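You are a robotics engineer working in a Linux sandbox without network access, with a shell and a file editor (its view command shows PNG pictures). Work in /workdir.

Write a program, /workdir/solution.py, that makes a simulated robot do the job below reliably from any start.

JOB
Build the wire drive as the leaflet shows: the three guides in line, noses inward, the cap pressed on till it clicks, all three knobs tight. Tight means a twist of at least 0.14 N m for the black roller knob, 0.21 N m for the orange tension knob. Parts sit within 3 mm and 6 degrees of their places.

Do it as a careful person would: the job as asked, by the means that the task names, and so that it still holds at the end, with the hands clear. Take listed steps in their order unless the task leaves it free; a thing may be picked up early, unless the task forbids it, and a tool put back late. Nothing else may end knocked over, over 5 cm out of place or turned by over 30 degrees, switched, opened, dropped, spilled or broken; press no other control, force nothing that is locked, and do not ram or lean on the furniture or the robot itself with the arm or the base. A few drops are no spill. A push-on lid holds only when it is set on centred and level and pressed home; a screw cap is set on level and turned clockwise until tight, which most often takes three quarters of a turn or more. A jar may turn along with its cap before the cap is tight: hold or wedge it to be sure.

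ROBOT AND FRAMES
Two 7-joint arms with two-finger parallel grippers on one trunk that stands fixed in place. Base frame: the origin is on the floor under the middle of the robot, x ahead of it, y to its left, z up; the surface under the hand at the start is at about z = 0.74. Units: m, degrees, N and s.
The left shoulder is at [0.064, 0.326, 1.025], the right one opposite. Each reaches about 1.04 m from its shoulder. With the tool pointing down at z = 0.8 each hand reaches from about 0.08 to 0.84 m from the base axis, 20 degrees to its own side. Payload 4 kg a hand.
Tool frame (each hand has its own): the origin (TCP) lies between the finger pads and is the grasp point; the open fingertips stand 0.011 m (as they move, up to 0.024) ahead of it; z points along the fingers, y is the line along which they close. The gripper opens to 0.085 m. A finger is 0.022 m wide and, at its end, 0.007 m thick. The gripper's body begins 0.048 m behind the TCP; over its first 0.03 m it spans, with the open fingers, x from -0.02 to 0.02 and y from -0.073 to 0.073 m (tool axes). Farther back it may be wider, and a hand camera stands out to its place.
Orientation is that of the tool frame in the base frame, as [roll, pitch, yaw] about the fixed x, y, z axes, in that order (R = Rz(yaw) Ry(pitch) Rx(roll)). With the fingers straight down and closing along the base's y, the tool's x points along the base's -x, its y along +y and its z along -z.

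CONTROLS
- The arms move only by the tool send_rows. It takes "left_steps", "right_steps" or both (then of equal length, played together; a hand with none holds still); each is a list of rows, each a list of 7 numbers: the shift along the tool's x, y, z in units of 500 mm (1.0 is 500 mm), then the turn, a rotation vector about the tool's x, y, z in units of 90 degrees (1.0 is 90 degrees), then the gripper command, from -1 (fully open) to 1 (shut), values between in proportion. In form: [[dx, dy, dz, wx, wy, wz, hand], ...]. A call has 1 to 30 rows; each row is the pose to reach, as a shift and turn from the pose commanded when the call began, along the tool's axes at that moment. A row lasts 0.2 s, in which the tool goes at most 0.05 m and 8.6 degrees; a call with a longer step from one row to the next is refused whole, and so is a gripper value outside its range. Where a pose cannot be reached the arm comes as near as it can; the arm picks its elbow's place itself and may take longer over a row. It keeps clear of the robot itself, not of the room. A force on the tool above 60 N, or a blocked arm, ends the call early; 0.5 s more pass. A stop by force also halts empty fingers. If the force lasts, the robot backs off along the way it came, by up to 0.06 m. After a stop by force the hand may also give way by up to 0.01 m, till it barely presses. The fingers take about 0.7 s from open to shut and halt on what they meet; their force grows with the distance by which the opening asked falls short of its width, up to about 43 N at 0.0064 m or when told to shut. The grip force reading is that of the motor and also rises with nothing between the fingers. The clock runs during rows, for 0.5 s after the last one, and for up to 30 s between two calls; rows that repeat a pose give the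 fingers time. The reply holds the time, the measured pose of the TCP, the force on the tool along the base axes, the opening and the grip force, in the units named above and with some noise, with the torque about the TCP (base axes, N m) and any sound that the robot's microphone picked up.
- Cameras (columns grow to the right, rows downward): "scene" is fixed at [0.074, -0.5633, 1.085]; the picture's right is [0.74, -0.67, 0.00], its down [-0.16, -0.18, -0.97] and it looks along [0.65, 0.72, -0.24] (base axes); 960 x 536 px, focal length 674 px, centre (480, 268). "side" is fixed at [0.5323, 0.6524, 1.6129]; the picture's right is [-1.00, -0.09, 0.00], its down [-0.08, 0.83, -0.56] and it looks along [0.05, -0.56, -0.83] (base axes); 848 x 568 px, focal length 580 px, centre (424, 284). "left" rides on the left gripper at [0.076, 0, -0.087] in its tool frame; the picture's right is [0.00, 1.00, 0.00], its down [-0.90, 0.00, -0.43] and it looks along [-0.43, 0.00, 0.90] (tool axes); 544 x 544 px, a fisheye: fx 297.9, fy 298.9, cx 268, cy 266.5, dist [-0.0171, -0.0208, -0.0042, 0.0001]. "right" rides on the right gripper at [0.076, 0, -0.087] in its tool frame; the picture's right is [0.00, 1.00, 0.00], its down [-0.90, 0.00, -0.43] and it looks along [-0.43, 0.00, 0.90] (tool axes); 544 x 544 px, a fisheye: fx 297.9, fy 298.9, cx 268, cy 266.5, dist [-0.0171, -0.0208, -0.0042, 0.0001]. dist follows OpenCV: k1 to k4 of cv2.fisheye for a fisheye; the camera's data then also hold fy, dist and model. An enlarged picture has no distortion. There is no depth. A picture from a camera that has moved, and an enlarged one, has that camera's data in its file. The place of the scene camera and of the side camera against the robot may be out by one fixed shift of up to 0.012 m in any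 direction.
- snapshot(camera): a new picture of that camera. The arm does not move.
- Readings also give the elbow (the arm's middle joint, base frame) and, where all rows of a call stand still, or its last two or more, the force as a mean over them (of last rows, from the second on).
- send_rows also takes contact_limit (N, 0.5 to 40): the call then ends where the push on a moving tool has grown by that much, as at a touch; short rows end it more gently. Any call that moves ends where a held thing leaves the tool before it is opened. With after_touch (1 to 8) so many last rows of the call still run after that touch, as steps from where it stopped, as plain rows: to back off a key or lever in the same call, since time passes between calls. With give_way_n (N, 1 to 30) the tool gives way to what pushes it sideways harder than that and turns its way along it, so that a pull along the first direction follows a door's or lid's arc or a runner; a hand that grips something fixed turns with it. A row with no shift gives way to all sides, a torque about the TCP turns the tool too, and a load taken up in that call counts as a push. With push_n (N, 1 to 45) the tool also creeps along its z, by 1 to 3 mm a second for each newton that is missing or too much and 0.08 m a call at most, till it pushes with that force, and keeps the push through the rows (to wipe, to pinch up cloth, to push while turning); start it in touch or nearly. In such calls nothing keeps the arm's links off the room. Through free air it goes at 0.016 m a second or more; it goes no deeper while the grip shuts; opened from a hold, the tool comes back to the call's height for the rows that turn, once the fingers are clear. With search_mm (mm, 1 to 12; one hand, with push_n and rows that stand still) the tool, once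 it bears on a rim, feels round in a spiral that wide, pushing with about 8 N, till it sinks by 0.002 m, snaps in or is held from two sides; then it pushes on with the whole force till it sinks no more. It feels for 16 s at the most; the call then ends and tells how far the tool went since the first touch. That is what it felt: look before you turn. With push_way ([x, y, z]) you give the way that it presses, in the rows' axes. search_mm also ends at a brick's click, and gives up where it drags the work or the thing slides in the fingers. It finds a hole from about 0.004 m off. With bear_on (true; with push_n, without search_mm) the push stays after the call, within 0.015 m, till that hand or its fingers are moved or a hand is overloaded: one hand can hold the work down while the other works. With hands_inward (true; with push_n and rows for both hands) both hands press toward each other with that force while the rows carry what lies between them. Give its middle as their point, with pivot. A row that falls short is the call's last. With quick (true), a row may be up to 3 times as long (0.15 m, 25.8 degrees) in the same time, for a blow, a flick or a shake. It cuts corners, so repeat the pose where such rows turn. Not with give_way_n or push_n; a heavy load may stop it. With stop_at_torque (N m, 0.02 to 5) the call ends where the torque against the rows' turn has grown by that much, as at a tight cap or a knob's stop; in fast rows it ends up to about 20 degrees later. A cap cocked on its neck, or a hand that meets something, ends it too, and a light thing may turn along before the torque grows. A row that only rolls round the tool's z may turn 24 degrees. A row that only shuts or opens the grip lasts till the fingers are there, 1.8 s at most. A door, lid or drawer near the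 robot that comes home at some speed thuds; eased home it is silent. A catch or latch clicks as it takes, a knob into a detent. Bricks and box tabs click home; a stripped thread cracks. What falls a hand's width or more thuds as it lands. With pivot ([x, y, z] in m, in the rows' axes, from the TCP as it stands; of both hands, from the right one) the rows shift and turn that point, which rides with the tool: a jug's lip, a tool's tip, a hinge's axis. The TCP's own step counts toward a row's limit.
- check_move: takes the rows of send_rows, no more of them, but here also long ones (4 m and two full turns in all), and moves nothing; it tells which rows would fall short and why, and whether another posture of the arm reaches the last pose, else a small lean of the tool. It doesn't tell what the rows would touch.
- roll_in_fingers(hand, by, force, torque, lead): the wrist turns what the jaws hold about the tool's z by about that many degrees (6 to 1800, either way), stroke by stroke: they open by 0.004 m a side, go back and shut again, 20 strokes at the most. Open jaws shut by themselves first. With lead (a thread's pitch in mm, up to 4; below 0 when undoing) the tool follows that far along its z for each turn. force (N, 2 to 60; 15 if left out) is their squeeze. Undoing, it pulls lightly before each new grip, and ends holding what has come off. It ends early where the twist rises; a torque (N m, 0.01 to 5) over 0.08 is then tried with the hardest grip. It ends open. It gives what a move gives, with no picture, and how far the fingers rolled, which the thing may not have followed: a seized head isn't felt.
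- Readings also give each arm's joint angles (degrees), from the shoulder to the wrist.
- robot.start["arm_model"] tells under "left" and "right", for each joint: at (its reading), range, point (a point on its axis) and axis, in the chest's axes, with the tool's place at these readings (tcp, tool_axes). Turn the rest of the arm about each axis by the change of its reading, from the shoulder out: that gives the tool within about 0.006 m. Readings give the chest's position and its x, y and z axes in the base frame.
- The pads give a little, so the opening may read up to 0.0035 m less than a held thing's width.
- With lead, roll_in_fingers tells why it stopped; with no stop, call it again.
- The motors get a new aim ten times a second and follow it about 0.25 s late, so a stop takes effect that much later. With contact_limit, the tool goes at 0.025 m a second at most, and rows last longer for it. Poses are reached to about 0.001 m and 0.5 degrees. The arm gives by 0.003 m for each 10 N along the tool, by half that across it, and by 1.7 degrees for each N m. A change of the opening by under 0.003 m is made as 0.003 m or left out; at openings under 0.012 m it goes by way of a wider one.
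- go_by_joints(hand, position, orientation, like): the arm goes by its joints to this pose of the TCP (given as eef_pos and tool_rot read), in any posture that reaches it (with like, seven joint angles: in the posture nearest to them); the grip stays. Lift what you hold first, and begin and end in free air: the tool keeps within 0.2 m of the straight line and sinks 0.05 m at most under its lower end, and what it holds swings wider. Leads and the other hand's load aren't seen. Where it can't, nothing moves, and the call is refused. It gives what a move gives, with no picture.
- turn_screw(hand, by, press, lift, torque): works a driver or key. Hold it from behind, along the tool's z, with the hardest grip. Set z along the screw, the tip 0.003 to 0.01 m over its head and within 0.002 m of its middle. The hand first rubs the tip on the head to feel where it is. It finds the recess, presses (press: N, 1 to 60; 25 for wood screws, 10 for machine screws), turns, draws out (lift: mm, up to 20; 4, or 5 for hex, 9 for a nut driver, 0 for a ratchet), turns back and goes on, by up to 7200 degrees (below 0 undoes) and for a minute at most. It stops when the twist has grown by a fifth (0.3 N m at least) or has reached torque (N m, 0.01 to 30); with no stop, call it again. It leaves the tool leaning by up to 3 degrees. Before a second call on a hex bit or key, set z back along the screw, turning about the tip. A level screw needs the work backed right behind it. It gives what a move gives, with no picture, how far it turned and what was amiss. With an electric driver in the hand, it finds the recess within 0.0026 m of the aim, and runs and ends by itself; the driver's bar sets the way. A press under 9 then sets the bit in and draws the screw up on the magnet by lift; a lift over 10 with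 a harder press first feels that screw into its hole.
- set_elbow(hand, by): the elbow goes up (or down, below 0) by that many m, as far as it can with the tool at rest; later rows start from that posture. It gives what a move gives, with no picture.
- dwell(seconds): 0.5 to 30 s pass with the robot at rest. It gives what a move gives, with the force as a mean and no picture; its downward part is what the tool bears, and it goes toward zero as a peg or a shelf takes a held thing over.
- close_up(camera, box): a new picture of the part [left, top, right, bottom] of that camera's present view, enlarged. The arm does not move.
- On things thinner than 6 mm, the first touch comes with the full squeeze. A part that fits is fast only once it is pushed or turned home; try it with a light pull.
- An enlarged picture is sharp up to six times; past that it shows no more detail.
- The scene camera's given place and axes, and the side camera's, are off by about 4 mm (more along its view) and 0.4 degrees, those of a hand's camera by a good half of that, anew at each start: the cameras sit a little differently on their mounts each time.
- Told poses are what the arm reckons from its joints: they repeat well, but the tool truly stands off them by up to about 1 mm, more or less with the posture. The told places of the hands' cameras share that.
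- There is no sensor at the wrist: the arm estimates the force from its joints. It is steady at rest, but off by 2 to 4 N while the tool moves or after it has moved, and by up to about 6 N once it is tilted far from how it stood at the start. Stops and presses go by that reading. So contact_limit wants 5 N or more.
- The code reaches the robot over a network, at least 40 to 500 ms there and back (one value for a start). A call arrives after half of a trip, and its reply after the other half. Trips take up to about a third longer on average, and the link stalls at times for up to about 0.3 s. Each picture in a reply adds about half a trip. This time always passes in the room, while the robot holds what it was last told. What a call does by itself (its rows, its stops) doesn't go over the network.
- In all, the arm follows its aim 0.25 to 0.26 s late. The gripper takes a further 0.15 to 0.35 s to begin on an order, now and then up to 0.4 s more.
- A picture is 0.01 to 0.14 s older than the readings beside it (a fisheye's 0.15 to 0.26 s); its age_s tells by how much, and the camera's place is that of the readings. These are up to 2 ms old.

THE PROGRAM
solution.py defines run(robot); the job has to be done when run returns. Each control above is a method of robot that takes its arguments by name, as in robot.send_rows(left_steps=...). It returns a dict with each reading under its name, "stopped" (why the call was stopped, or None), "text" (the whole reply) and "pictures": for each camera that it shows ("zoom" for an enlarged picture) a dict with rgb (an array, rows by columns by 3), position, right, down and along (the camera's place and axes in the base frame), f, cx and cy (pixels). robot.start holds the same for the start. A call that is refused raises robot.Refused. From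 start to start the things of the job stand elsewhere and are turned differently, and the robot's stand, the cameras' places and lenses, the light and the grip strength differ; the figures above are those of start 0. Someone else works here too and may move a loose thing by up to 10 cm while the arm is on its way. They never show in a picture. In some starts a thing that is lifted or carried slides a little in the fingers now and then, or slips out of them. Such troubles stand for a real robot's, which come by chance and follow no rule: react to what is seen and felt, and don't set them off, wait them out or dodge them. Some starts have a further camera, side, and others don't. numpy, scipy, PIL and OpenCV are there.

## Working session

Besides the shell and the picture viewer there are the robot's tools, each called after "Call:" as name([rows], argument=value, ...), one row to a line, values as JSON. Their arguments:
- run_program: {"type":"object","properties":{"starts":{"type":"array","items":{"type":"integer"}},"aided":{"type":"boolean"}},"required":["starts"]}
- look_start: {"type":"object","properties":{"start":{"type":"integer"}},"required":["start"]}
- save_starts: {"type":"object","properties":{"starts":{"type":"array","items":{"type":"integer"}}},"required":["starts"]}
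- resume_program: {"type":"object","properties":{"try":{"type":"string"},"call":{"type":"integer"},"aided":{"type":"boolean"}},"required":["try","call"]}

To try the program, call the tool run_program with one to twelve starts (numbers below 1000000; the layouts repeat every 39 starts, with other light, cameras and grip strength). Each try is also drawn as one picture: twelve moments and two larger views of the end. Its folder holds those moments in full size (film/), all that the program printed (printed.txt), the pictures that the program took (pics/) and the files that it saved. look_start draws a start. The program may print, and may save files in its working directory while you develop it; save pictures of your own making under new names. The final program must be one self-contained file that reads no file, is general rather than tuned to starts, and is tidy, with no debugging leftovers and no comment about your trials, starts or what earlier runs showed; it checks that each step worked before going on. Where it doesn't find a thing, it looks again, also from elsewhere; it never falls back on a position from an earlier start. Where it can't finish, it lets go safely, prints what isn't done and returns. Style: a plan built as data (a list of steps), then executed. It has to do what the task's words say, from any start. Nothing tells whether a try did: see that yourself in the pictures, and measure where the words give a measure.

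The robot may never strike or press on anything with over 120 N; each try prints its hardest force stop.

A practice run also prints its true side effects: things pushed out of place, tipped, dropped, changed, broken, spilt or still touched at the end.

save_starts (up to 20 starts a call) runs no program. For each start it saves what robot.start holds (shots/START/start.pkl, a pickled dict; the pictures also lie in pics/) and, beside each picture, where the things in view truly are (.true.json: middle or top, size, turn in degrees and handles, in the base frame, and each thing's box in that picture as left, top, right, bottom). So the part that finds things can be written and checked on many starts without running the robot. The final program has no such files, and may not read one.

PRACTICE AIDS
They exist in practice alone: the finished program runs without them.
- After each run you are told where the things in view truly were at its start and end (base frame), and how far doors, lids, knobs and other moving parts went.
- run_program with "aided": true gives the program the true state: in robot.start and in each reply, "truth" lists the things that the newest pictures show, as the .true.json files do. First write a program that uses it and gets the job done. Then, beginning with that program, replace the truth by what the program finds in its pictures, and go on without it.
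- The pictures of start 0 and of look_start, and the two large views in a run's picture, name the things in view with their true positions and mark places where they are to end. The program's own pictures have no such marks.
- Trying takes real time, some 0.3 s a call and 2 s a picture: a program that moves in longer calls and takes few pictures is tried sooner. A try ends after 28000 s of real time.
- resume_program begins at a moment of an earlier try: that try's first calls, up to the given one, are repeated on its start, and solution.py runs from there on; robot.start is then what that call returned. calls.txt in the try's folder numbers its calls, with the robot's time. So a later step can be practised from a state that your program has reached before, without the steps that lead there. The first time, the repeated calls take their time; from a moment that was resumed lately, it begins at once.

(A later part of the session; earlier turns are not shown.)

```bash
cd /workdir && ls && wc -l src/*.py && cat build.sh && cat src/a_head.py src/b_shape.py src/c_parts.py
```

```text
__pycache__
build.sh
dev
g1.pkl
g1b.pkl
pics
runs
shots
solution.py
src
src_v1
src_v2
start0
truth0.pkl
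   89 src/a_head.py
  115 src/b_shape.py
   98 src/c_parts.py
  177 src/d_view.py
  210 src/e_arm.py
   95 src/f_bench.py
   39 src/g_plan.py
  499 src/h_job.py
 1322 total
#!/bin/bash
cd /workdir; cat src/*.py "$@" > solution.py; python3 -m py_compile solution.py
"""Builds the wire drive of the leaflet with two arms and their hand cameras.

Lengths are in mm and angles in degrees. A pose is a 4 x 4 matrix in the robot's base frame, unless its
name says otherwise. Things are found by fitting the edges of their models to enlarged pictures.
"""
from collections import namedtuple
from copy import copy
from functools import lru_cache
from itertools import product

import cv2
import numpy as np
from scipy.optimize import least_squares
from scipy.spatial.transform import Rotation

# ---------------------------------------------------------------- poses


def shift(x=0.0, y=0.0, z=0.0):
    T = np.eye(4)
    T[:3, 3] = x, y, z
    return T


def turn(x=0.0, y=0.0, z=0.0):
    T = np.eye(4)
    T[:3, :3] = Rotation.from_rotvec([x, y, z], degrees=True).as_matrix()
    return T


def inv(T):
    return np.linalg.inv(T)


def apply(T, points):
    return np.asarray(points, float) @ T[:3, :3].T + T[:3, 3]


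def nudged(T, d):
    """T shifted by d[:3] and turned about its own origin by d[3:], both along the base axes."""
    N = turn(*d[3:]) @ T
    N[:3, 3] = T[:3, 3] + d[:3]
    return N


def rotvec(T):
    return Rotation.from_matrix(T[:3, :3]).as_rotvec(degrees=True)


def gap(A, B):
    """The nudge that takes A to B."""
    return np.r_[B[:3, 3] - A[:3, 3], rotvec(B @ inv(A))]


def norm(v):
    return np.linalg.norm(v, axis=-1)


def unit(v):
    return v / (norm(v)[..., None] + 1e-12)


def wrap(angle, period=360.0):
    return (angle + period / 2) % period - period / 2


def heading(T):
    return np.degrees(np.arctan2(T[1, 0], T[0, 0]))


def lean(T):
    return np.degrees(np.arccos(np.clip(T[2, 2], -1, 1)))


def level(T, z):
    """The pose stood upright at that height."""
    return shift(T[0, 3], T[1, 3], z) @ turn(z=heading(T))


def about(point, angle):
    """The turn about the upright line through the point."""
    return shift(*point) @ turn(z=angle) @ shift(*-np.array(point))


def around(T, radius, low, high):
    """The corners of a box in the frame T."""
    return apply(T, list(product((-radius, radius), (-radius, radius), (low, high))))


# ---------------------------------------------------------------- models


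class Shape:
    """A thing's edges (point and tangent) and its solids (upright cylinders and boxes), in its own frame."""

    def __init__(self, spacing=1.2):
        self.spacing = spacing
        self.curves, self.cones, self.cylinders, self.boxes = [], [], [], []

    def _line(self, a, b):
        a, b = np.array(a, float), np.array(b, float)
        n = max(1, int(norm(b - a) / self.spacing))
        along = (np.arange(n)[:, None] + 1.0) / (n + 1)
        return np.c_[a + (b - a) * along, np.tile(unit(b - a), (n, 1))]

    def _circle(self, r, z, x=0.0, y=0.0, lobes=0, depth=0.0):
        n = max(16, int(2 * np.pi * r / self.spacing))
        n = lobes * max(4, n // lobes) if lobes else n
        a = np.arange(n) * 2 * np.pi / n
        r, dr = r - depth * (1 - np.cos(lobes * a)) / 2, -depth * lobes * np.sin(lobes * a) / 2
        c, s = np.cos(a), np.sin(a)
        return np.c_[x + r * c, y + r * s, np.full(n, z), unit(np.c_[dr * c - r * s, dr * s + r * c, np.zeros(n)])]

    def ring(self, r, z, x=0.0, y=0.0):
        self.curves.append(self._circle(r, z, x, y))
        return self

    def outline(self, corners, z):
        for a, b in zip(corners, corners[1:] + corners[:1]):
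            self.curves.append(self._line((*a, z), (*b, z)))
        return self

    def rectangle(self, x0, x1, y0, y1, z):
        return self.outline([(x0, y0), (x1, y0), (x1, y1), (x0, y1)], z)

    def lathe(self, profile, x=0.0, y=0.0):
        """A turned part; the profile lists (radius, height) from the bottom up."""
        for r, z in profile:
            self.ring(r, z, x, y)
        for (r0, z0), (r1, z1) in zip(profile, profile[1:]):
            if z1 > z0:
                self.cylinders.append((x, y, min(r0, r1), z0, z1))
            if z1 > z0 + 2:
                self.cones.append(((x, y, z0), (x, y, z1), r0, r1))
        return self

    def star(self, r, z0, z1, lobes, depth):
        """A gear or a lobed grip."""
        self.curves.append(self._circle(r, z1, lobes=lobes, depth=depth))
        self.cylinders.append((0, 0, r - depth / 2, z0, z1))
        return self

    def block(self, x0, x1, y0, y1, z0, z1):
        self.rectangle(x0, x1, y0, y1, z0).rectangle(x0, x1, y0, y1, z1)
        self.curves += [self._line((x, y, z0), (x, y, z1)) for x, y in product((x0, x1), (y0, y1))]
        return self.solid(x0, x1, y0, y1, z0, z1)

    def solid(self, *bounds):
        self.boxes.append(bounds)
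        return self

    def rod(self, profile, z):
        """A round bar along x at height z; the profile lists (radius, x)."""
        for (r0, x0), (r1, x1) in zip(profile, profile[1:]):
            self.cones.append(((x0, 0, z), (x1, 0, z), r0, r1))
            r = 0.7 * min(r0, r1)
            self.solid(min(x0, x1), max(x0, x1), -r, r, z - r, z + r)
        end = self._circle(profile[-1][0], 0)
        self.curves.append(end[:, [2, 0, 1, 5, 3, 4]] + [profile[-1][1], 0, z, 0, 0, 0])
        return self

    @property
    def middle(self):
        return np.vstack(self.curves)[:, :3].mean(0)

    def edges(self, eye):
        found = list(self.curves)
        for a, b, ra, rb in self.cones:
            a, b = np.array(a, float), np.array(b, float)
            axis = unit(b - a)
            to_eye = eye - a - axis * ((eye - a) @ axis)
            s = min(ra / (norm(to_eye) + 1e-9), 1.0)
            for side in (-1, 1):
                out = side * np.sqrt(1 - s * s) * np.cross(axis, unit(to_eye)) + s * unit(to_eye)
                found.append(self._line(a + ra * out, b + rb * out))
        return np.vstack(found)

    def hides(self, points, eye, skin=0.15):
        """Which points lie behind this thing's solids, seen from the eye."""
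        d = eye - points
        d[abs(d) < 1e-9] = 1e-9
        hidden = np.zeros(len(points), bool)
        for x, y, r, z0, z1 in self.cylinders:
            q = points[:, :2] - (x, y)
            a, b = (d[:, :2] ** 2).sum(1), (q * d[:, :2]).sum(1)
            root = np.sqrt(np.maximum(b * b - a * ((q ** 2).sum(1) - (r - skin) ** 2), 0))
            t0, t1 = np.sort([(z0 + skin - points[:, 2]) / d[:, 2], (z1 - skin - points[:, 2]) / d[:, 2]], axis=0)
            hidden |= np.maximum(np.maximum((-b - root) / a, t0), 0) < np.minimum(np.minimum((root - b) / a, t1), 1)
        for box in self.boxes:
            t0, t1 = np.sort([(np.add(box[0::2], skin) - points) / d, (np.add(box[1::2], -skin) - points) / d], axis=0)
            hidden |= np.maximum(t0.max(1), 0) < np.minimum(t1.min(1), 1)
        return hidden

    def distance(self, points):
        """How far each point is from the solids (below 0 inside)."""
        best = np.full(len(points), np.inf)
        outs = [np.c_[norm(points[:, :2] - (x, y)) - r, np.maximum(z0 - points[:, 2], points[:, 2] - z1)]
                for x, y, r, z0, z1 in self.cylinders]
        outs += [np.maximum(box[0::2] - points, points - box[1::2]) for box in self.boxes]
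        for out in outs:
            best = np.minimum(best, norm(np.maximum(out, 0)) + np.minimum(out.max(1), 0))
        return best


# ---------------------------------------------------------------- the kit

TABLE = 740.0
PLATE = 78.0  # the top of the base's plate over the table


def base_shape():
    """The origin is on the plate's top in the middle of the wire's line; x runs with the wire."""
    base = Shape(1.6).rectangle(-94.1, 94.1, -64.1, 68.8, -1.3).rectangle(-70.1, -20.05, -62.2, -50.1, 0)
    base.solid(-95, 95, -65, 70, -PLATE, -3).solid(-92, 92, -62, 67, -3, 0)
    base.lathe([(3, 0), (3, 12.4), (2, 13.9)]).lathe([(5, 0), (5, 18), (3.8, 19.9)], 0, -36)
    base.lathe([(8, 0), (8, 22.5), (3.9, 22.5), (3.9, 36.8), (3, 38.5)], 0, 52)
    for side in (-1, 1):
        base.ring(5.55, 0.15, side * 80, -52.2).ring(5.55, 0.15, side * 80, 56.9)
        base.lathe([(5, 0), (5, 20.6), (3.8, 22.5), (3, 22.5), (3, 28), (2, 29.5)], side * 30, -20)
        base.lathe([(4, 0), (4, 29.7), (2.8, 31.5)], side * 30, 20)
        x = side * 72
        base.rectangle(x - 10.3, x + 10.3, -12.2, 12.2, 8.4).rectangle(x - 7.4, x + 7.4, -9.45, 9.45, 8.4)
        base.solid(x - 10.3, x + 10.3, -12.2, 12.2, 0, 8.4)
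    return base


def end_guide_shape():
    return Shape().block(-6.75, 6.75, -8.8, 8.8, 0.3, 31.9).rod([(4, 7), (4, 17), (1.8, 26)], 16)


def bridge_shape():
    corners = [(-42, -11), (42, -11), (42, 11), (12, 11), (12, 44), (-12, 44), (-12, 11), (-42, 11)]
    bridge = Shape().outline(corners, 0).outline(corners, 8).solid(-42, 42, -11, 11, 0, 8).solid(-12, 12, 0, 44, 0, 8)
    return bridge.ring(4.6, 8, -30, 0).ring(4.6, 8, 30, 0).ring(4.6, 8, 0, 32).block(-16.6, 16.6, -5.2, 5.2, 8, 19.7)


# A grip: the heading of the line of closing in the part's frame, the width there, the height of the fingertips.
Grip = namedtuple("Grip", "heading width tips")
# A kind of part. Its colour is the log of red and of blue over green. It looks the same after a turn of
# 360 / folds degrees (0: after any turn).
Kind = namedtuple("Kind", "name colour shape radius height folds grips")

BASE = base_shape()
CENTRE_GUIDE = Kind(
    "white centre guide", (0.1, -0.2),
    Shape().lathe([(7, 0), (7, 29.3)]).rod([(2, 7), (2, 10.4)], 16.3).rod([(2, -7), (2, -10.4)], 16.3),
    8, 30, 2, [Grip(90, 14, 13), Grip(60, 14, 13), Grip(120, 14, 13), Grip(0, 14, 20.5)])
PINION = Kind(
    "brass pinion", (0.3, -0.9), Shape().ring(5.3, 10).star(14.3, 0, 10, 28, 1.8), 14, 10, 28, [Grip(0, 27, 2.5)])
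CAP = Kind(
    "yellow shaft cap", (0.2, -0.9), Shape().lathe([(9, 0), (9, 14.8)]), 9, 16, 0, [Grip(0, 18, 4)])
DRIVE_GEAR = Kind(
    "black drive gear", (0.05, -0.05),
    Shape().ring(5.3, 22).lathe([(11, 10), (11, 21), (10, 22)]).star(20.6, 0, 10, 40, 1.6),
    20, 22, 40, [Grip(0, 22, 12.5)])
FEED_ROLLER = Kind(
    "grooved feed roller", (0.1, -0.15), Shape().ring(11.3, 11.4).ring(12, 12).lathe([(19, 0.5), (19, 11.4), (18.4, 12)]),
    19, 12, 0, [Grip(0, 38, 2.5)])
ROLLER_KNOB = Kind(
    "black roller knob", (0.05, -0.05), Shape().ring(3.3, 23).lathe([(13.5, 0), (13.5, 2.2)]).star(13.1, 8, 23, 8, 2.3),
    13.5, 23, 8, [Grip(22.5, 25.5, 12)])
PRESSURE_ROLLER = Kind(
    "geared pressure roller", (0.1, -0.15),
    Shape().ring(4.3, 21.4).ring(5, 22).lathe([(19, 10), (19, 21.4), (18.4, 22)]).star(20.7, 0, 10, 40, 1.5),
    20, 22, 40, [Grip(0, 38, 12.5)])
INLET_GUIDE = Kind("blue inlet guide", (-0.4, 0.4), end_guide_shape(), 13, 32, 1, [Grip(90, 18, 14), Grip(0, 14, 22.5)])
OUTLET_GUIDE = Kind("brass outlet guide", (0.25, -0.85), end_guide_shape(), 13, 32, 1, INLET_GUIDE.grips)
BRIDGE = Kind("red pressure bridge", (0.8, -0.2), bridge_shape(), 44, 20, 1, [Grip(90, 10.5, 10.5), Grip(0, 33, 10.5)])
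TENSION_KNOB = Kind(
    "orange tension knob", (0.8, -0.6), Shape().ring(4.3, 34).lathe([(8.5, 0), (8.5, 12)]).star(14.6, 12, 34, 10, 2.3),
    14.5, 34, 10, [Grip(18, 28.5, 18)])

# A step: the part, how it is fixed, its seat on the base, the height over the seat at which it meets its
# post or socket, and for a knob the thread's pitch and the twist (N m) at which it is tight.
Step = namedtuple("Step", "kind action seat entry pitch tight", defaults=(0, 0))

PLAN = [
    Step(PINION, "set", shift(0, -36, 0), 20),
    Step(CENTRE_GUIDE, "set", shift(0, 0, 0), 14),
    Step(CAP, "press", shift(0, -36, 10), 10),
    Step(DRIVE_GEAR, "set", shift(-30, -20, 0), 29.5),
    Step(DRIVE_GEAR, "set", shift(30, -20, 0), 29.5),
    Step(FEED_ROLLER, "set", shift(-30, -20, 10), 19.5),
    Step(FEED_ROLLER, "set", shift(30, -20, 10), 19.5),
    Step(ROLLER_KNOB, "screw", shift(-30, -20, 22.5), 7, 1.0, 0.14),
    Step(ROLLER_KNOB, "screw", shift(30, -20, 22.5), 7, 1.0, 0.14),
    Step(PRESSURE_ROLLER, "set", shift(-30, 20, 0), 31.5),
    Step(PRESSURE_ROLLER, "set", shift(30, 20, 0), 31.5),
    Step(INLET_GUIDE, "set", shift(-72, 0, 0), 8.5),
    Step(OUTLET_GUIDE, "set", shift(72, 0, 0) @ turn(z=180), 8.5),
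    Step(BRIDGE, "set", shift(0, 20, 22.5), 16),
    Step(TENSION_KNOB, "screw", shift(0, 52, 30.5), 8, 1.25, 0.21),
]
KINDS = list({step.kind.name: step.kind for step in PLAN}.values())


def likenesses(kind):
    """The turns about its axis that leave a part looking the same."""
    folds = kind.folds or 36
    return [turn(z=360 * k / folds) for k in range(folds)]
```

```bash
cd /workdir && cat src/d_view.py src/e_arm.py
```

```text
# ---------------------------------------------------------------- pictures


def to_pixels(picture, d):
    """Where points, given in the camera's frame, lie in a fisheye or an enlarged picture."""
    if picture.get("model") != "fisheye":
        return d[..., :2] / np.maximum(d[..., 2:], 1) * picture["f"] + (picture["cx"], picture["cy"])
    angle = np.arctan2(norm(d[..., :2]), d[..., 2])
    bent = angle * (1 + sum(k * angle ** (2 * i + 2) for i, k in enumerate(picture["dist"])))
    return unit(d[..., :2]) * bent[..., None] * (picture["f"], picture["fy"]) + (picture["cx"], picture["cy"])


def doubled(normals):
    return np.c_[normals[:, 0] ** 2 - normals[:, 1] ** 2, 2 * normals[:, 0] * normals[:, 1]]


class View:
    """A hand camera's picture with the poses of the camera (x right, y down, z along the view) and the hand."""

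    def __init__(self, picture, tool, mount, opening):
        self.picture, self.tool, self.camera = picture, tool, tool @ mount
        self.hand = hand_shape(opening), tool
        self.size = np.array(picture["rgb"].shape[1::-1])
        self.log = cv2.GaussianBlur(np.log(picture["rgb"].astype(np.float32) + 8), (0, 0), 1.0)
        self.fields = {}

    @property
    def eye(self):
        return self.camera[:3, 3]

    def project(self, points, camera=None):
        return to_pixels(self.picture, apply(inv(self.camera if camera is None else camera), points))

    def scale(self, point):
        """Pixels to the mm at that point."""
        return self.picture["f"] / max(apply(inv(self.camera), point)[2], 1)

    def shows(self, pixels, margin=4):
        return ((pixels > margin) & (pixels < self.size - 1 - margin)).all(-1)

    def sample(self, image, pixels):
        """The image's values at a two-dimensional array of pixels."""
        return cv2.remap(image, np.asarray(pixels, np.float32), None, cv2.INTER_LINEAR)

    def field(self, blur):
        """Edge directions as (cos, sin) of twice their angle, with a length of up to 1 for a clear edge."""
        blur = max(1.0, round(blur * 2) / 2)
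        if blur not in self.fields:
            soft = cv2.GaussianBlur(self.log, (0, 0), 0.5 * blur)
            gx, gy = (cv2.Sobel(soft, cv2.CV_32F, *d) / 8 for d in ((1, 0), (0, 1)))
            xx, yy, xy = (cv2.GaussianBlur((a * b).sum(2), (0, 0), 0.6 * blur)
                          for a, b in ((gx, gx), (gy, gy), (gx, gy)))
            floor = 4 * np.median(xx + yy) + (0.06 / (1.5 + blur)) ** 2
            self.fields[blur] = np.dstack([xx - yy, 2 * xy]) / (xx + yy + floor)[..., None]
        return self.fields[blur]

    def edges(self, shape, T, others):
        """The model's edge points that this picture should show, their pixels, and their normals there."""
        edges = shape.edges(apply(inv(T), self.eye))
        points = apply(T, edges[:, :3])
        pixels = self.project(points)
        seen = self.shows(pixels)
        for other, U in [(shape, T), self.hand, *others]:
            seen[seen] = ~other.hides(apply(inv(U), points[seen]), apply(inv(U), self.eye))
        edges, pixels = edges[seen], pixels[seen]
        along = unit(self.project(apply(T, edges[:, :3] + 0.1 * edges[:, 3:])) - pixels)
        return edges[:, :3], pixels, along[:, ::-1] * (1, -1)

    def agreement(self, shape, T, others):
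        """How well the picture shows the model's edges, the inner ones too (up to 1), and how many there are."""
        _, pixels, normals = self.edges(shape, T, others)
        if len(pixels) < 24:
            return 0.0, 0
        values = (self.sample(self.field(0.25 * self.scale(T[:3, 3])), pixels[None])[0] * doubled(normals)).sum(1)
        inner = values[np.argsort(norm(pixels - pixels.mean(0)))[:len(values) // 6]]
        return min(values.mean(), inner.mean() + 0.3), len(values)

    def snap(self, pixels, normals, reach):
        """How far along its normal the picture's edge lies from each pixel, and a weight for it."""
        steps = np.arange(-np.ceil(2 * reach) - 2, np.ceil(2 * reach) + 3) / 2
        line = pixels[:, None] + steps[:, None] * normals[:, None]
        aside = (normals[:, ::-1] * (1.3, -1.3))[:, None]
        profile = sum(self.sample(self.log, line + k * aside) for k in (-1, 0, 1)) / 3
        slope = norm(profile[:, 2:] - profile[:, :-2])
        before, here, after = slope[:, :-2], slope[:, 1:-1], slope[:, 2:]
        steps = steps[2:-2]
        merit = ((here > before) & (here >= after)) * np.sqrt(here) * np.exp(-0.5 * (steps / (0.6 * reach)) ** 2)
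        best = np.arange(len(pixels)), merit.argmax(1)
        fine = (before - after)[best] / np.minimum((before + after - 2 * here)[best], -1e-9) / 4
        weight = np.clip((here[best] - 0.012) / 0.05, 0, 1) * (merit[best] > 0)
        return steps[best[1]] + np.clip(fine, -0.25, 0.25), weight


def match(view, shape, poses, others, spread, step, axes=((1, 0, 0), (0, 1, 0))):
    """Tries the poses, each shifted over a grid along two axes; gives the one that suits the edges best."""
    line = np.arange(-np.ceil(spread / step), np.ceil(spread / step) + 1) * step
    grid = np.array(list(product(line, line))) @ np.array(axes, float)
    best = -1.0, poses[0]
    for T in poses:
        points, pixels, normals = view.edges(shape, T, others)
        if len(points) < 12:
            continue
        every = slice(None, None, 1 + len(points) // 400)
        pixels, normals, middle = pixels[every], normals[every], apply(T, points.mean(0))
        field = view.field(0.7 * step * view.scale(middle))
        moved = np.float32(pixels) + np.float32(view.project(middle + grid) - view.project(middle))[:, None]
        scores = view.sample(field, moved).reshape(len(grid), -1) @ np.float32(doubled(normals)).ravel() / len(pixels)
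        if scores.max() > best[0]:
            best = scores.max(), shift(*grid[scores.argmax()]) @ T
    return best[1]


def adjust(sights, model, start, sigma, reaches):
    """Least squares on edges. A sight is (view, shape, others); model(x, i) gives the poses of camera and
    thing in sight i. The parameters x are held to their start by sigma."""
    x, sigma = np.array(start, float), np.array(sigma, float)
    for reach in reaches:
        rows, errors, weights = [], [], []
        for i, (view, shape, others) in enumerate(sights):
            view.camera, T = model(x, i)
            points, pixels, normals = view.edges(shape, T, others)
            if len(points) == 0:
                continue
            scale = view.scale(apply(T, points.mean(0)))
            offsets, weight = view.snap(pixels, normals, max(1.5, reach * scale))
            trials = [model(x + 0.01 * e, i) for e in np.eye(len(x))]
            rows.append(np.array([((view.project(apply(U, points), C) - pixels) * normals).sum(1)
                                  for C, U in trials]).T / (0.01 * scale))
            errors.append(offsets / scale)
            weights.append(weight)
        if not rows:
            break
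        J, e, w, dx = np.vstack(rows), np.concatenate(errors), np.concatenate(weights), np.zeros(len(x))
        for _ in range(6):
            W = w / (1 + ((e - J @ dx) / (0.4 * reach)) ** 2) / 0.5 ** 2
            dx = np.linalg.solve(J.T @ (J * W[:, None]) + np.diag(sigma ** -2), J.T @ (W * e) + (start - x) / sigma ** 2)
        x = x + dx
    return x


Fit = namedtuple("Fit", "pose score count")

FLAT = (3, 3, 0.01, 0.01, 0.01, 3)  # how free a thing is that rests on a level surface


def refine(view, shape, T, sigma, others, reaches=(1.2, 0.8, 0.5, 0.4), depth=3.0):
    """The pose near T that fits the picture best. Sigma tells how free each of its six parameters is, and
    depth how far the camera's place may be out along the line of sight."""
    view, camera = copy(view), view.camera
    sight = unit(apply(T, shape.middle) - view.eye)

    def model(x, _):
        return shift(*-x[6] * sight) @ camera, nudged(T, x[:6])

    view.camera, T = model(adjust([(view, shape, others)], model, np.zeros(7), (*sigma, depth), reaches), 0)
    return Fit(T, *view.agreement(shape, T, others))


def locate(view, kind, guess, others, spread, swing):
    """Finds a resting part within the spread and the swing of a guess."""
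    step = 0.6 if kind.folds > 20 else 1.2
    swing = min(swing, 180 / kind.folds) if kind.folds else 0
    n = int(np.radians(swing) * kind.radius / step)
    middle = apply(guess, kind.shape.middle)
    poses = [about(middle, k * swing / (n + 0.5)) @ guess for k in range(-n, n + 1)]
    return refine(view, kind.shape, match(view, kind.shape, poses, others, spread, step), FLAT, others)


def locate_base(view, guess, others, spread, swing):
    if not swing:
        T = match(view, BASE, [guess], others, spread, 0.5)
        return refine(view, BASE, T, (2, 2, 0.01, 0.01, 0.01, 0.3), others, (1.8, 1.2, 0.7, 0.5), 1.0)
    poses = [shift(z=z) @ guess @ turn(z=a) for a in range(-swing, swing + 1) for z in (-4, 0, 4)]
    T = match(view, BASE, poses, others, spread, 1.0)
    return refine(view, BASE, T, (3, 3, 3, 0.4, 0.4, 3), others, (1.8, 1.2, 0.7, 0.5), 0.01)


# ---------------------------------------------------------------- the arms

DOWN = np.diag([-1.0, 1.0, -1.0, 1.0])  # fingers down, the camera on the robot's side
OPEN = 85.0


class Trouble(Exception):
    """Something did not go as it should; the step may be tried again."""


class Hopeless(Exception):
    """The job cannot be finished."""


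def fingertip(opening):
    """How far the fingertips stand ahead of the TCP; they swing on links."""
    return np.sqrt(57.5 ** 2 - (opening / 2 - 5.7) ** 2) - 33.3


def hand_shape(opening):
    h, e = opening / 2, fingertip(opening)
    hand = Shape().solid(-17, 17, -45, 45, -100, -48)
    for x, y0, y1, z0, z1 in [(11, h, h + 7.5, e - 38, e), (7.5, h + 7.5, h + 13.6, e - 38, e - 4),
                              (19.5, h + 4, h + 19, e - 58, e - 39), (13.5, h + 19, h + 32, e - 58, e - 40),
                              (19.5, 8, max(68, h + 33), -100, e - 58)]:
        hand.solid(-x, x, y0, y1, z0, z1).solid(-x, x, -y1, -y0, z0, z1)
    return hand


@lru_cache
def hand_points(opening):
    """Points on the hand's outside, with its wrist and camera."""
    bulky = [(-40, 40, -40, 40, -180, -95), (58, 100, -16, 16, -118, -78), (-58, -30, -16, 16, -120, -76)]
    points = []
    for box in hand_shape(opening).boxes + bulky:
        pitch = 3.8 if box[5] > 0 else 9 if box[5] > -50 else 14
        ticks = [np.linspace(a, b, 2 + int((b - a) / pitch)) for a, b in zip(box[0::2], box[1::2])]
        grid = np.array(list(product(*ticks)))
        on_faces = np.isclose(grid, box[0::2]) | np.isclose(grid, box[1::2])
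        points.append(grid[(on_faces.sum(1) > 1) | np.isclose(grid[:, 2], box[5])])
    return np.vstack(points)


def hand_yaw(tool):
    return np.degrees(np.arctan2(-tool[0, 1], tool[1, 1]))


def camera_pose(picture):
    T = shift(*np.multiply(picture["position"], 1000))
    T[:3, :3] = Rotation.from_matrix(np.c_[picture["right"], picture["down"], picture["along"]]).as_matrix()
    return T


class Arm:
    def __init__(self, robot, side):
        self.robot, self.side, self.reply, self.command = robot, side, robot.start, -1.0
        model = robot.start["arm_model"][side]
        joints = (np.array(model["point"]) + robot.start["chest position"]) * 1000
        self.shoulder = np.r_[joints[0, :2], joints[1, 2]]
        self.links = norm(joints[3] - joints[1]), norm(joints[5] - joints[3])
        self.hand_length = norm(self.tool[:3, 3] - joints[5])
        self.senses = np.sign(model["axis"][0][2]), -np.sign(np.dot(model["axis"][6], self.tool[:3, 2]))
        self.lens = robot.start["pictures"][side]
        self.mount = self.told_mount = inv(self.tool) @ camera_pose(self.lens)
        self.sounds = []

    def call(self, control, **arguments):
        """Runs one of the robot's controls; tells why it stopped early, if it did."""
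        try:
            self.reply = getattr(self.robot, control)(**arguments)
        except self.robot.Refused as refusal:
            raise Trouble(f"{control} was refused: {refusal}") from refusal
        self.sounds.append(str(self.reply.get("heard", "")))
        return self.reply["stopped"]

    def read(self, name):
        return np.array(self.reply[f"{self.side}_{name}"])

    @property
    def tool(self):
        T = shift(*self.read("eef_pos") * 1000)
        T[:3, :3] = Rotation.from_euler("xyz", self.read("tool_rot"), degrees=True).as_matrix()
        return T

    @property
    def opening(self):
        return float(self.read("gripper_width")) * 1000

    def to_wrist(self, tool):
        return tool[:3, 3] - self.hand_length * tool[:3, 2] - self.shoulder

    def spare_reach(self, tool):
        return sum(self.links) - norm(self.to_wrist(tool))

    def azimuth(self, tool):
        d = self.to_wrist(tool)
        return np.degrees(np.arctan2(d[1], d[0]))

    def wrist_roll(self, tool):
        """About the last joint's angle: 0 with the camera away from the shoulder, at its ends toward it."""
        return wrap(hand_yaw(tool) - self.azimuth(tool) + 180)

    def upright(self, point, roll):
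        """The pose at that point with the fingers down and the wrist at that roll."""
        return shift(*point) @ turn(z=self.azimuth(shift(*point) @ DOWN) + roll - 180) @ DOWN

    def drawn_in(self, tool, spare=8.0):
        """The pose, if need be shifted level toward the shoulder till it is in reach."""
        d = self.to_wrist(tool)
        radius = np.sqrt((sum(self.links) - spare) ** 2 - d[2] ** 2)
        return shift(*d[:2] * min(0.0, radius / norm(d[:2]) - 1)) @ tool

    def follow(self, poses, **options):
        """Runs through the poses, one to a row; tells why it stopped early, if it did."""
        for first in range(0, len(poses), 30):
            here, rows = inv(self.tool), []
            if first:
                here = inv(poses[first - 1])
            for T in poses[first:first + 30]:
                step = here @ T
                rows.append([*map(float, step[:3, 3] / 500), *map(float, rotvec(step) / 90), self.command])
            if self.call("send_rows", **{f"{self.side}_steps": rows}, **options):
                return self.reply["stopped"]
        return None

    def line(self, goal, pace=20.0, start=None):
        start = self.tool if start is None else start
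        d = gap(start, goal)
        n = int(max(norm(d[:3]) / pace, norm(d[3:]) / 5)) + 1
        return [nudged(start, d * k / n) for k in range(1, n + 1)]

    def move(self, goal, pace=20.0, **options):
        return self.follow(self.line(goal, pace), **options)

    def glide(self, poses):
        """Follows a way on which nothing should stop the hand."""
        if self.follow(poses):
            raise Trouble(f"the {self.side} hand was {self.reply['stopped']}")

    def settle(self, goal, within=0.25):
        """Moves to a near pose in free air, and corrects what the joints' play leaves."""
        for _ in range(4):
            self.glide(self.line(goal))
            error = gap(self.tool, goal)
            if norm(error[:2]) < within and abs(error[2]) < 0.7 and norm(error[3:]) < 0.4:
                return
        if norm(error[:3]) > 2 or norm(error[3:]) > 1.5:
            raise Trouble(f"the {self.side} hand does not get to its pose")

    def travel(self, goal, height):
        """Up till the TCP is at that height, across with the wrist rolling the way that it can, and down."""
        if abs(self.read("joint angles")[2]) > 45:
            self.call("set_elbow", hand=self.side, by=0.2)
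        start = self.tool
        height = max(height, goal[2, 3])
        a, b = (self.drawn_in(shift(z=max(0.0, height - T[2, 3])) @ T) for T in (start, goal))
        swing = self.wrist_roll(b) + self.azimuth(b) - self.wrist_roll(a) - self.azimuth(a)
        rest = gap(a, nudged(b, [0, 0, 0, 0, 0, -swing]))
        n = int(max(norm(rest[:3]) / 35, (abs(swing) + norm(rest[3:])) / 7)) + 2
        shares = np.arange(1, n + 1) / n
        across = [nudged(nudged(a, rest * s), [0, 0, 0, 0, 0, swing * s]) for s in shares]
        for poses in ([self.line(a, 25)] if a[2, 3] > start[2, 3] + 1 else []) + [across]:
            for first in range(0, len(poses), 22):
                lead = self.line(poses[first], 45)[:-1]
                self.glide(lead + [self.drawn_in(T, 4) for T in poses[first:first + 22]])
        if norm(gap(self.tool, b)[:3]) > 15:
            raise Trouble(f"the {self.side} hand fell short on its way")
        self.settle(goal, 1.5)

    def straighten(self):
        """Takes the posture with the elbow up, in which no joint but the last is near its end."""
        q, tool = self.read("joint angles"), self.tool
        if q[1] > -10 and abs(q[2]) < 50 and abs(q[4]) < 70:
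            return
        tool = self.upright(tool[:3, 3], np.clip(self.wrist_roll(tool), -150, 150))
        d, (a, b) = self.to_wrist(tool), self.links
        elbow = np.arccos(np.clip((d @ d - a * a - b * b) / (2 * a * b), -1, 1))
        rise = np.arctan2(norm(d[:2]), d[2]) - np.arctan2(b * np.sin(elbow), a + b * np.cos(elbow))
        rise, elbow = np.degrees([rise, elbow])
        like = [self.senses[0] * self.azimuth(tool), rise, 0, elbow, 0, 180 - rise - elbow,
                self.senses[1] * self.wrist_roll(tool)]
        self.call("go_by_joints", hand=self.side, position=(tool[:3, 3] / 1000).tolist(), like=[*map(float, like)],
                  orientation=Rotation.from_matrix(tool[:3, :3]).as_euler("xyz", degrees=True).tolist())

    def fingers(self, opening, wait=True):
        """Opens to that width, now or with the next move; 0 grips with the full force."""
        self.command = float(np.clip(1 - 2 * opening / OPEN, -1, 1))
        if wait:
            self.follow([self.tool] * 3)

    def view(self, picture):
        tool = camera_pose(picture) @ inv(self.told_mount)
        tool[:3, 3] = self.tool[:3, 3]
        return View(picture, tool, self.mount, max(self.opening, 0))

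    def snapshot(self):
        return self.view(self.robot.snapshot(camera=self.side)["pictures"][self.side])

    def look(self, points):
        """An enlarged picture that takes in the points."""
        pixels = to_pixels(self.lens, apply(inv(self.tool @ self.mount), points))
        size = self.lens["rgb"].shape[0]
        half = np.clip(np.ptp(pixels, axis=0).max() / 2, size / 12, 0.33 * size)
        middle = (pixels.min(0) + pixels.max(0)) / 2 - size / 2
        middle *= min(1.0, (0.58 * size - 1.25 * half) / (norm(middle) + 1e-9))
        middle = np.clip(middle + size / 2, half + 2, size - half - 2)
        box = [int(v) for v in (*(middle - half), *(middle + half))]
        return self.view(self.robot.close_up(camera=self.side, box=box)["pictures"]["zoom"])
```

```bash
cd /workdir && cat src/f_bench.py src/g_plan.py
```

```text
# ---------------------------------------------------------------- the bench from above

CELL = 2.0
GRID = np.stack(np.meshgrid(np.arange(150, 1150, CELL), np.arange(-700, 900, CELL), indexing="ij"), -1)
LABEL = shift(-45, -56)  # the middle of the base's yellow label, which is 50 long

Blob = namedtuple("Blob", "point area colour")


def disc(diameter):
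    n = int(diameter / CELL) | 1
    return cv2.getStructuringElement(cv2.MORPH_ELLIPSE, (n, n))


def patches(mask):
    count, labels = cv2.connectedComponents(np.uint8(mask))
    return (labels == i for i in range(1, count))


class Overview:
    """A fisheye picture laid out on the grid: which cells it shows, and how far they differ from the bare table."""

    def __init__(self, view):
        self.view, self.level = view, TABLE + 10
        self.colour, self.seen = self.laid_out(self.level)
        red = self.colour[..., 0]
        usual = np.median(self.colour[self.seen & (red <= np.percentile(red[self.seen], 40))], axis=0)
        self.contrast = norm(self.colour - usual) - 0.03
        for _ in range(2):
            bare = np.float32(self.bare)
            sums = cv2.GaussianBlur(self.colour * bare[..., None], (0, 0), 12) + 0.02 * usual
            self.contrast = norm(self.colour - sums / (cv2.GaussianBlur(bare, (0, 0), 12)[..., None] + 0.02))

    @property
    def bare(self):
        return self.seen & (self.contrast < 0.1)

    def laid_out(self, z):
        view, points = self.view, np.dstack([GRID, np.full(GRID.shape[:2], z)])
        seen = norm(GRID - view.eye[:2]) < view.eye[2] - z
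        seen[seen] = unit(points[seen] - view.eye) @ view.camera[:3, 2] > 0.68
        seen[seen] = ~view.hand[0].hides(apply(inv(view.tool), points[seen]), apply(inv(view.tool), view.eye), -2)
        pixels = np.zeros(GRID.shape)
        pixels[seen] = view.project(points[seen])
        log = np.log(view.sample(cv2.GaussianBlur(np.float32(view.picture["rgb"]), (0, 0), 0.9), pixels) + 2)
        return log[..., [0, 2]] - log[..., [1]], seen

    def base_guesses(self):
        """The poses in which the base may stand, going by what looks like its label."""
        colour, seen = self.laid_out(TABLE + PLATE)
        yellow = np.uint8(seen & (colour[..., 1] < -0.65) & (colour[..., 0] < 0.5))
        for patch in patches(cv2.morphologyEx(yellow, cv2.MORPH_CLOSE, disc(6))):
            middle, sides, angle = cv2.minAreaRect(np.float32(GRID[patch]))
            if 40 < max(sides) < 58 and 5 < min(sides) < 20:
                for way in (0, 180):
                    yield shift(*middle, TABLE + PLATE) @ turn(z=angle + way + 90 * np.argmax(sides)) @ inv(LABEL)

    def blobs(self, base):
        """The small things that stand out from the table, the clearest first."""
        seen = self.seen.copy()
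        if base is not None:
            points = np.c_[GRID[seen], np.full(seen.sum(), self.level)]
            seen[seen] = ~BASE.hides(apply(inv(base), points), apply(inv(base), self.view.eye), -5)
        for least in (0.17, 0.1):
            marked = np.uint8(~seen | (self.contrast > least))
            small = marked & ~cv2.morphologyEx(marked, cv2.MORPH_OPEN, disc(70)) & seen
            for patch in patches(cv2.morphologyEx(small, cv2.MORPH_OPEN, disc(6))):
                if patch.sum() * CELL ** 2 > 120:
                    yield Blob(np.r_[GRID[patch].mean(0), self.level], patch.sum() * CELL ** 2,
                               np.median(self.colour[patch], axis=0))

    def empty_at(self, point, radius):
        return self.bare[norm(GRID - point[:2]) < radius].mean() > 0.93


class Bench:
    """Where the table has been seen bare; all else may be in the hands' way."""

    def __init__(self):
        self.bare = np.zeros(GRID.shape[:2], bool)
        self.room = np.zeros(GRID.shape[:2], np.float32)

    def note(self, overview, base):
        self.bare |= overview.bare
        free = self.bare if base is None else self.bare | (norm(GRID - base[:2, 3]) < 150)
        taken = cv2.morphologyEx(np.uint8(~free), cv2.MORPH_OPEN, disc(50))
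        inside, outside = (cv2.distanceTransform(mask, cv2.DIST_L2, 5) for mask in (taken, 1 - taken))
        self.room = (outside - inside) * CELL

    def distance(self, points):
        """About how far the points are from the clutter, which is taken to narrow with height."""
        i, j = np.clip((points[:, :2] - GRID[0, 0]) / CELL, 0, np.array(self.room.shape) - 1).astype(int).T
        return self.room[i, j] + 0.25 * (points[:, 2] - TABLE)


# ---------------------------------------------------------------- choosing how to hold a part

Hold = namedtuple("Hold", "grip tilt tool")  # tool: the tool's pose in the part's frame
Stance = namedtuple("Stance", "cost tool")
Route = namedtuple("Route", "cost arm hold take put", defaults=(None,) * 4)
TILTS = (0, -10, 10, -20, 20, -30, 30)


def holds(kind):
    for tilt, grip in product(TILTS, kind.grips):
        dip = abs(np.sin(np.radians(tilt)))
        aside = -np.sign(tilt) * min(4.0, 12 * dip)
        for flip in (0, 180) if kind.folds == 1 else (0,):
            yield Hold(grip, tilt, shift(z=grip.tips + (10 - abs(aside)) * dip) @ turn(z=grip.heading + 90 + flip)
                       @ DOWN @ turn(y=tilt) @ shift(x=aside, z=-fingertip(grip.width)))


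def clearance(points, obstacles):
    return min([shape.distance(apply(inv(T), points)).min() for shape, T in obstacles], default=np.inf)


def best_stance(arm, tools, opening, rise, obstacles, bench, roomy, roll=0):
    """Of the tool poses the one that is best in reach, also that much higher up, clear of the obstacles by
    about roomy, and near that roll of the wrist."""
    points, best = hand_points(opening), Stance(np.inf, None)
    near = [(shape, T) for shape, T in obstacles if norm(T[:2, 3] - tools[0][:2, 3]) < 260]
    for tool in tools:
        spare = min(arm.spare_reach(tool), arm.spare_reach(shift(z=rise) @ tool))
        wrist = arm.wrist_roll(tool)
        cost = max(0, 25 - spare) / 10 + max(0, abs(wrist) - 140) / 8 + abs(wrist - roll) / 200
        if spare > 5 and abs(wrist) < 165 and cost < best.cost:
            hand = apply(tool, points)
            room = clearance(hand, near)
            cost += 8 * max(0, 1 - room / roomy) ** 2 if room > 0.1 * roomy else np.inf
            cost += np.clip(10 - bench.distance(hand).min(), 0, 60) / 8
            best = min(best, Stance(cost, tool), key=lambda stance: stance.cost)
    return best
```

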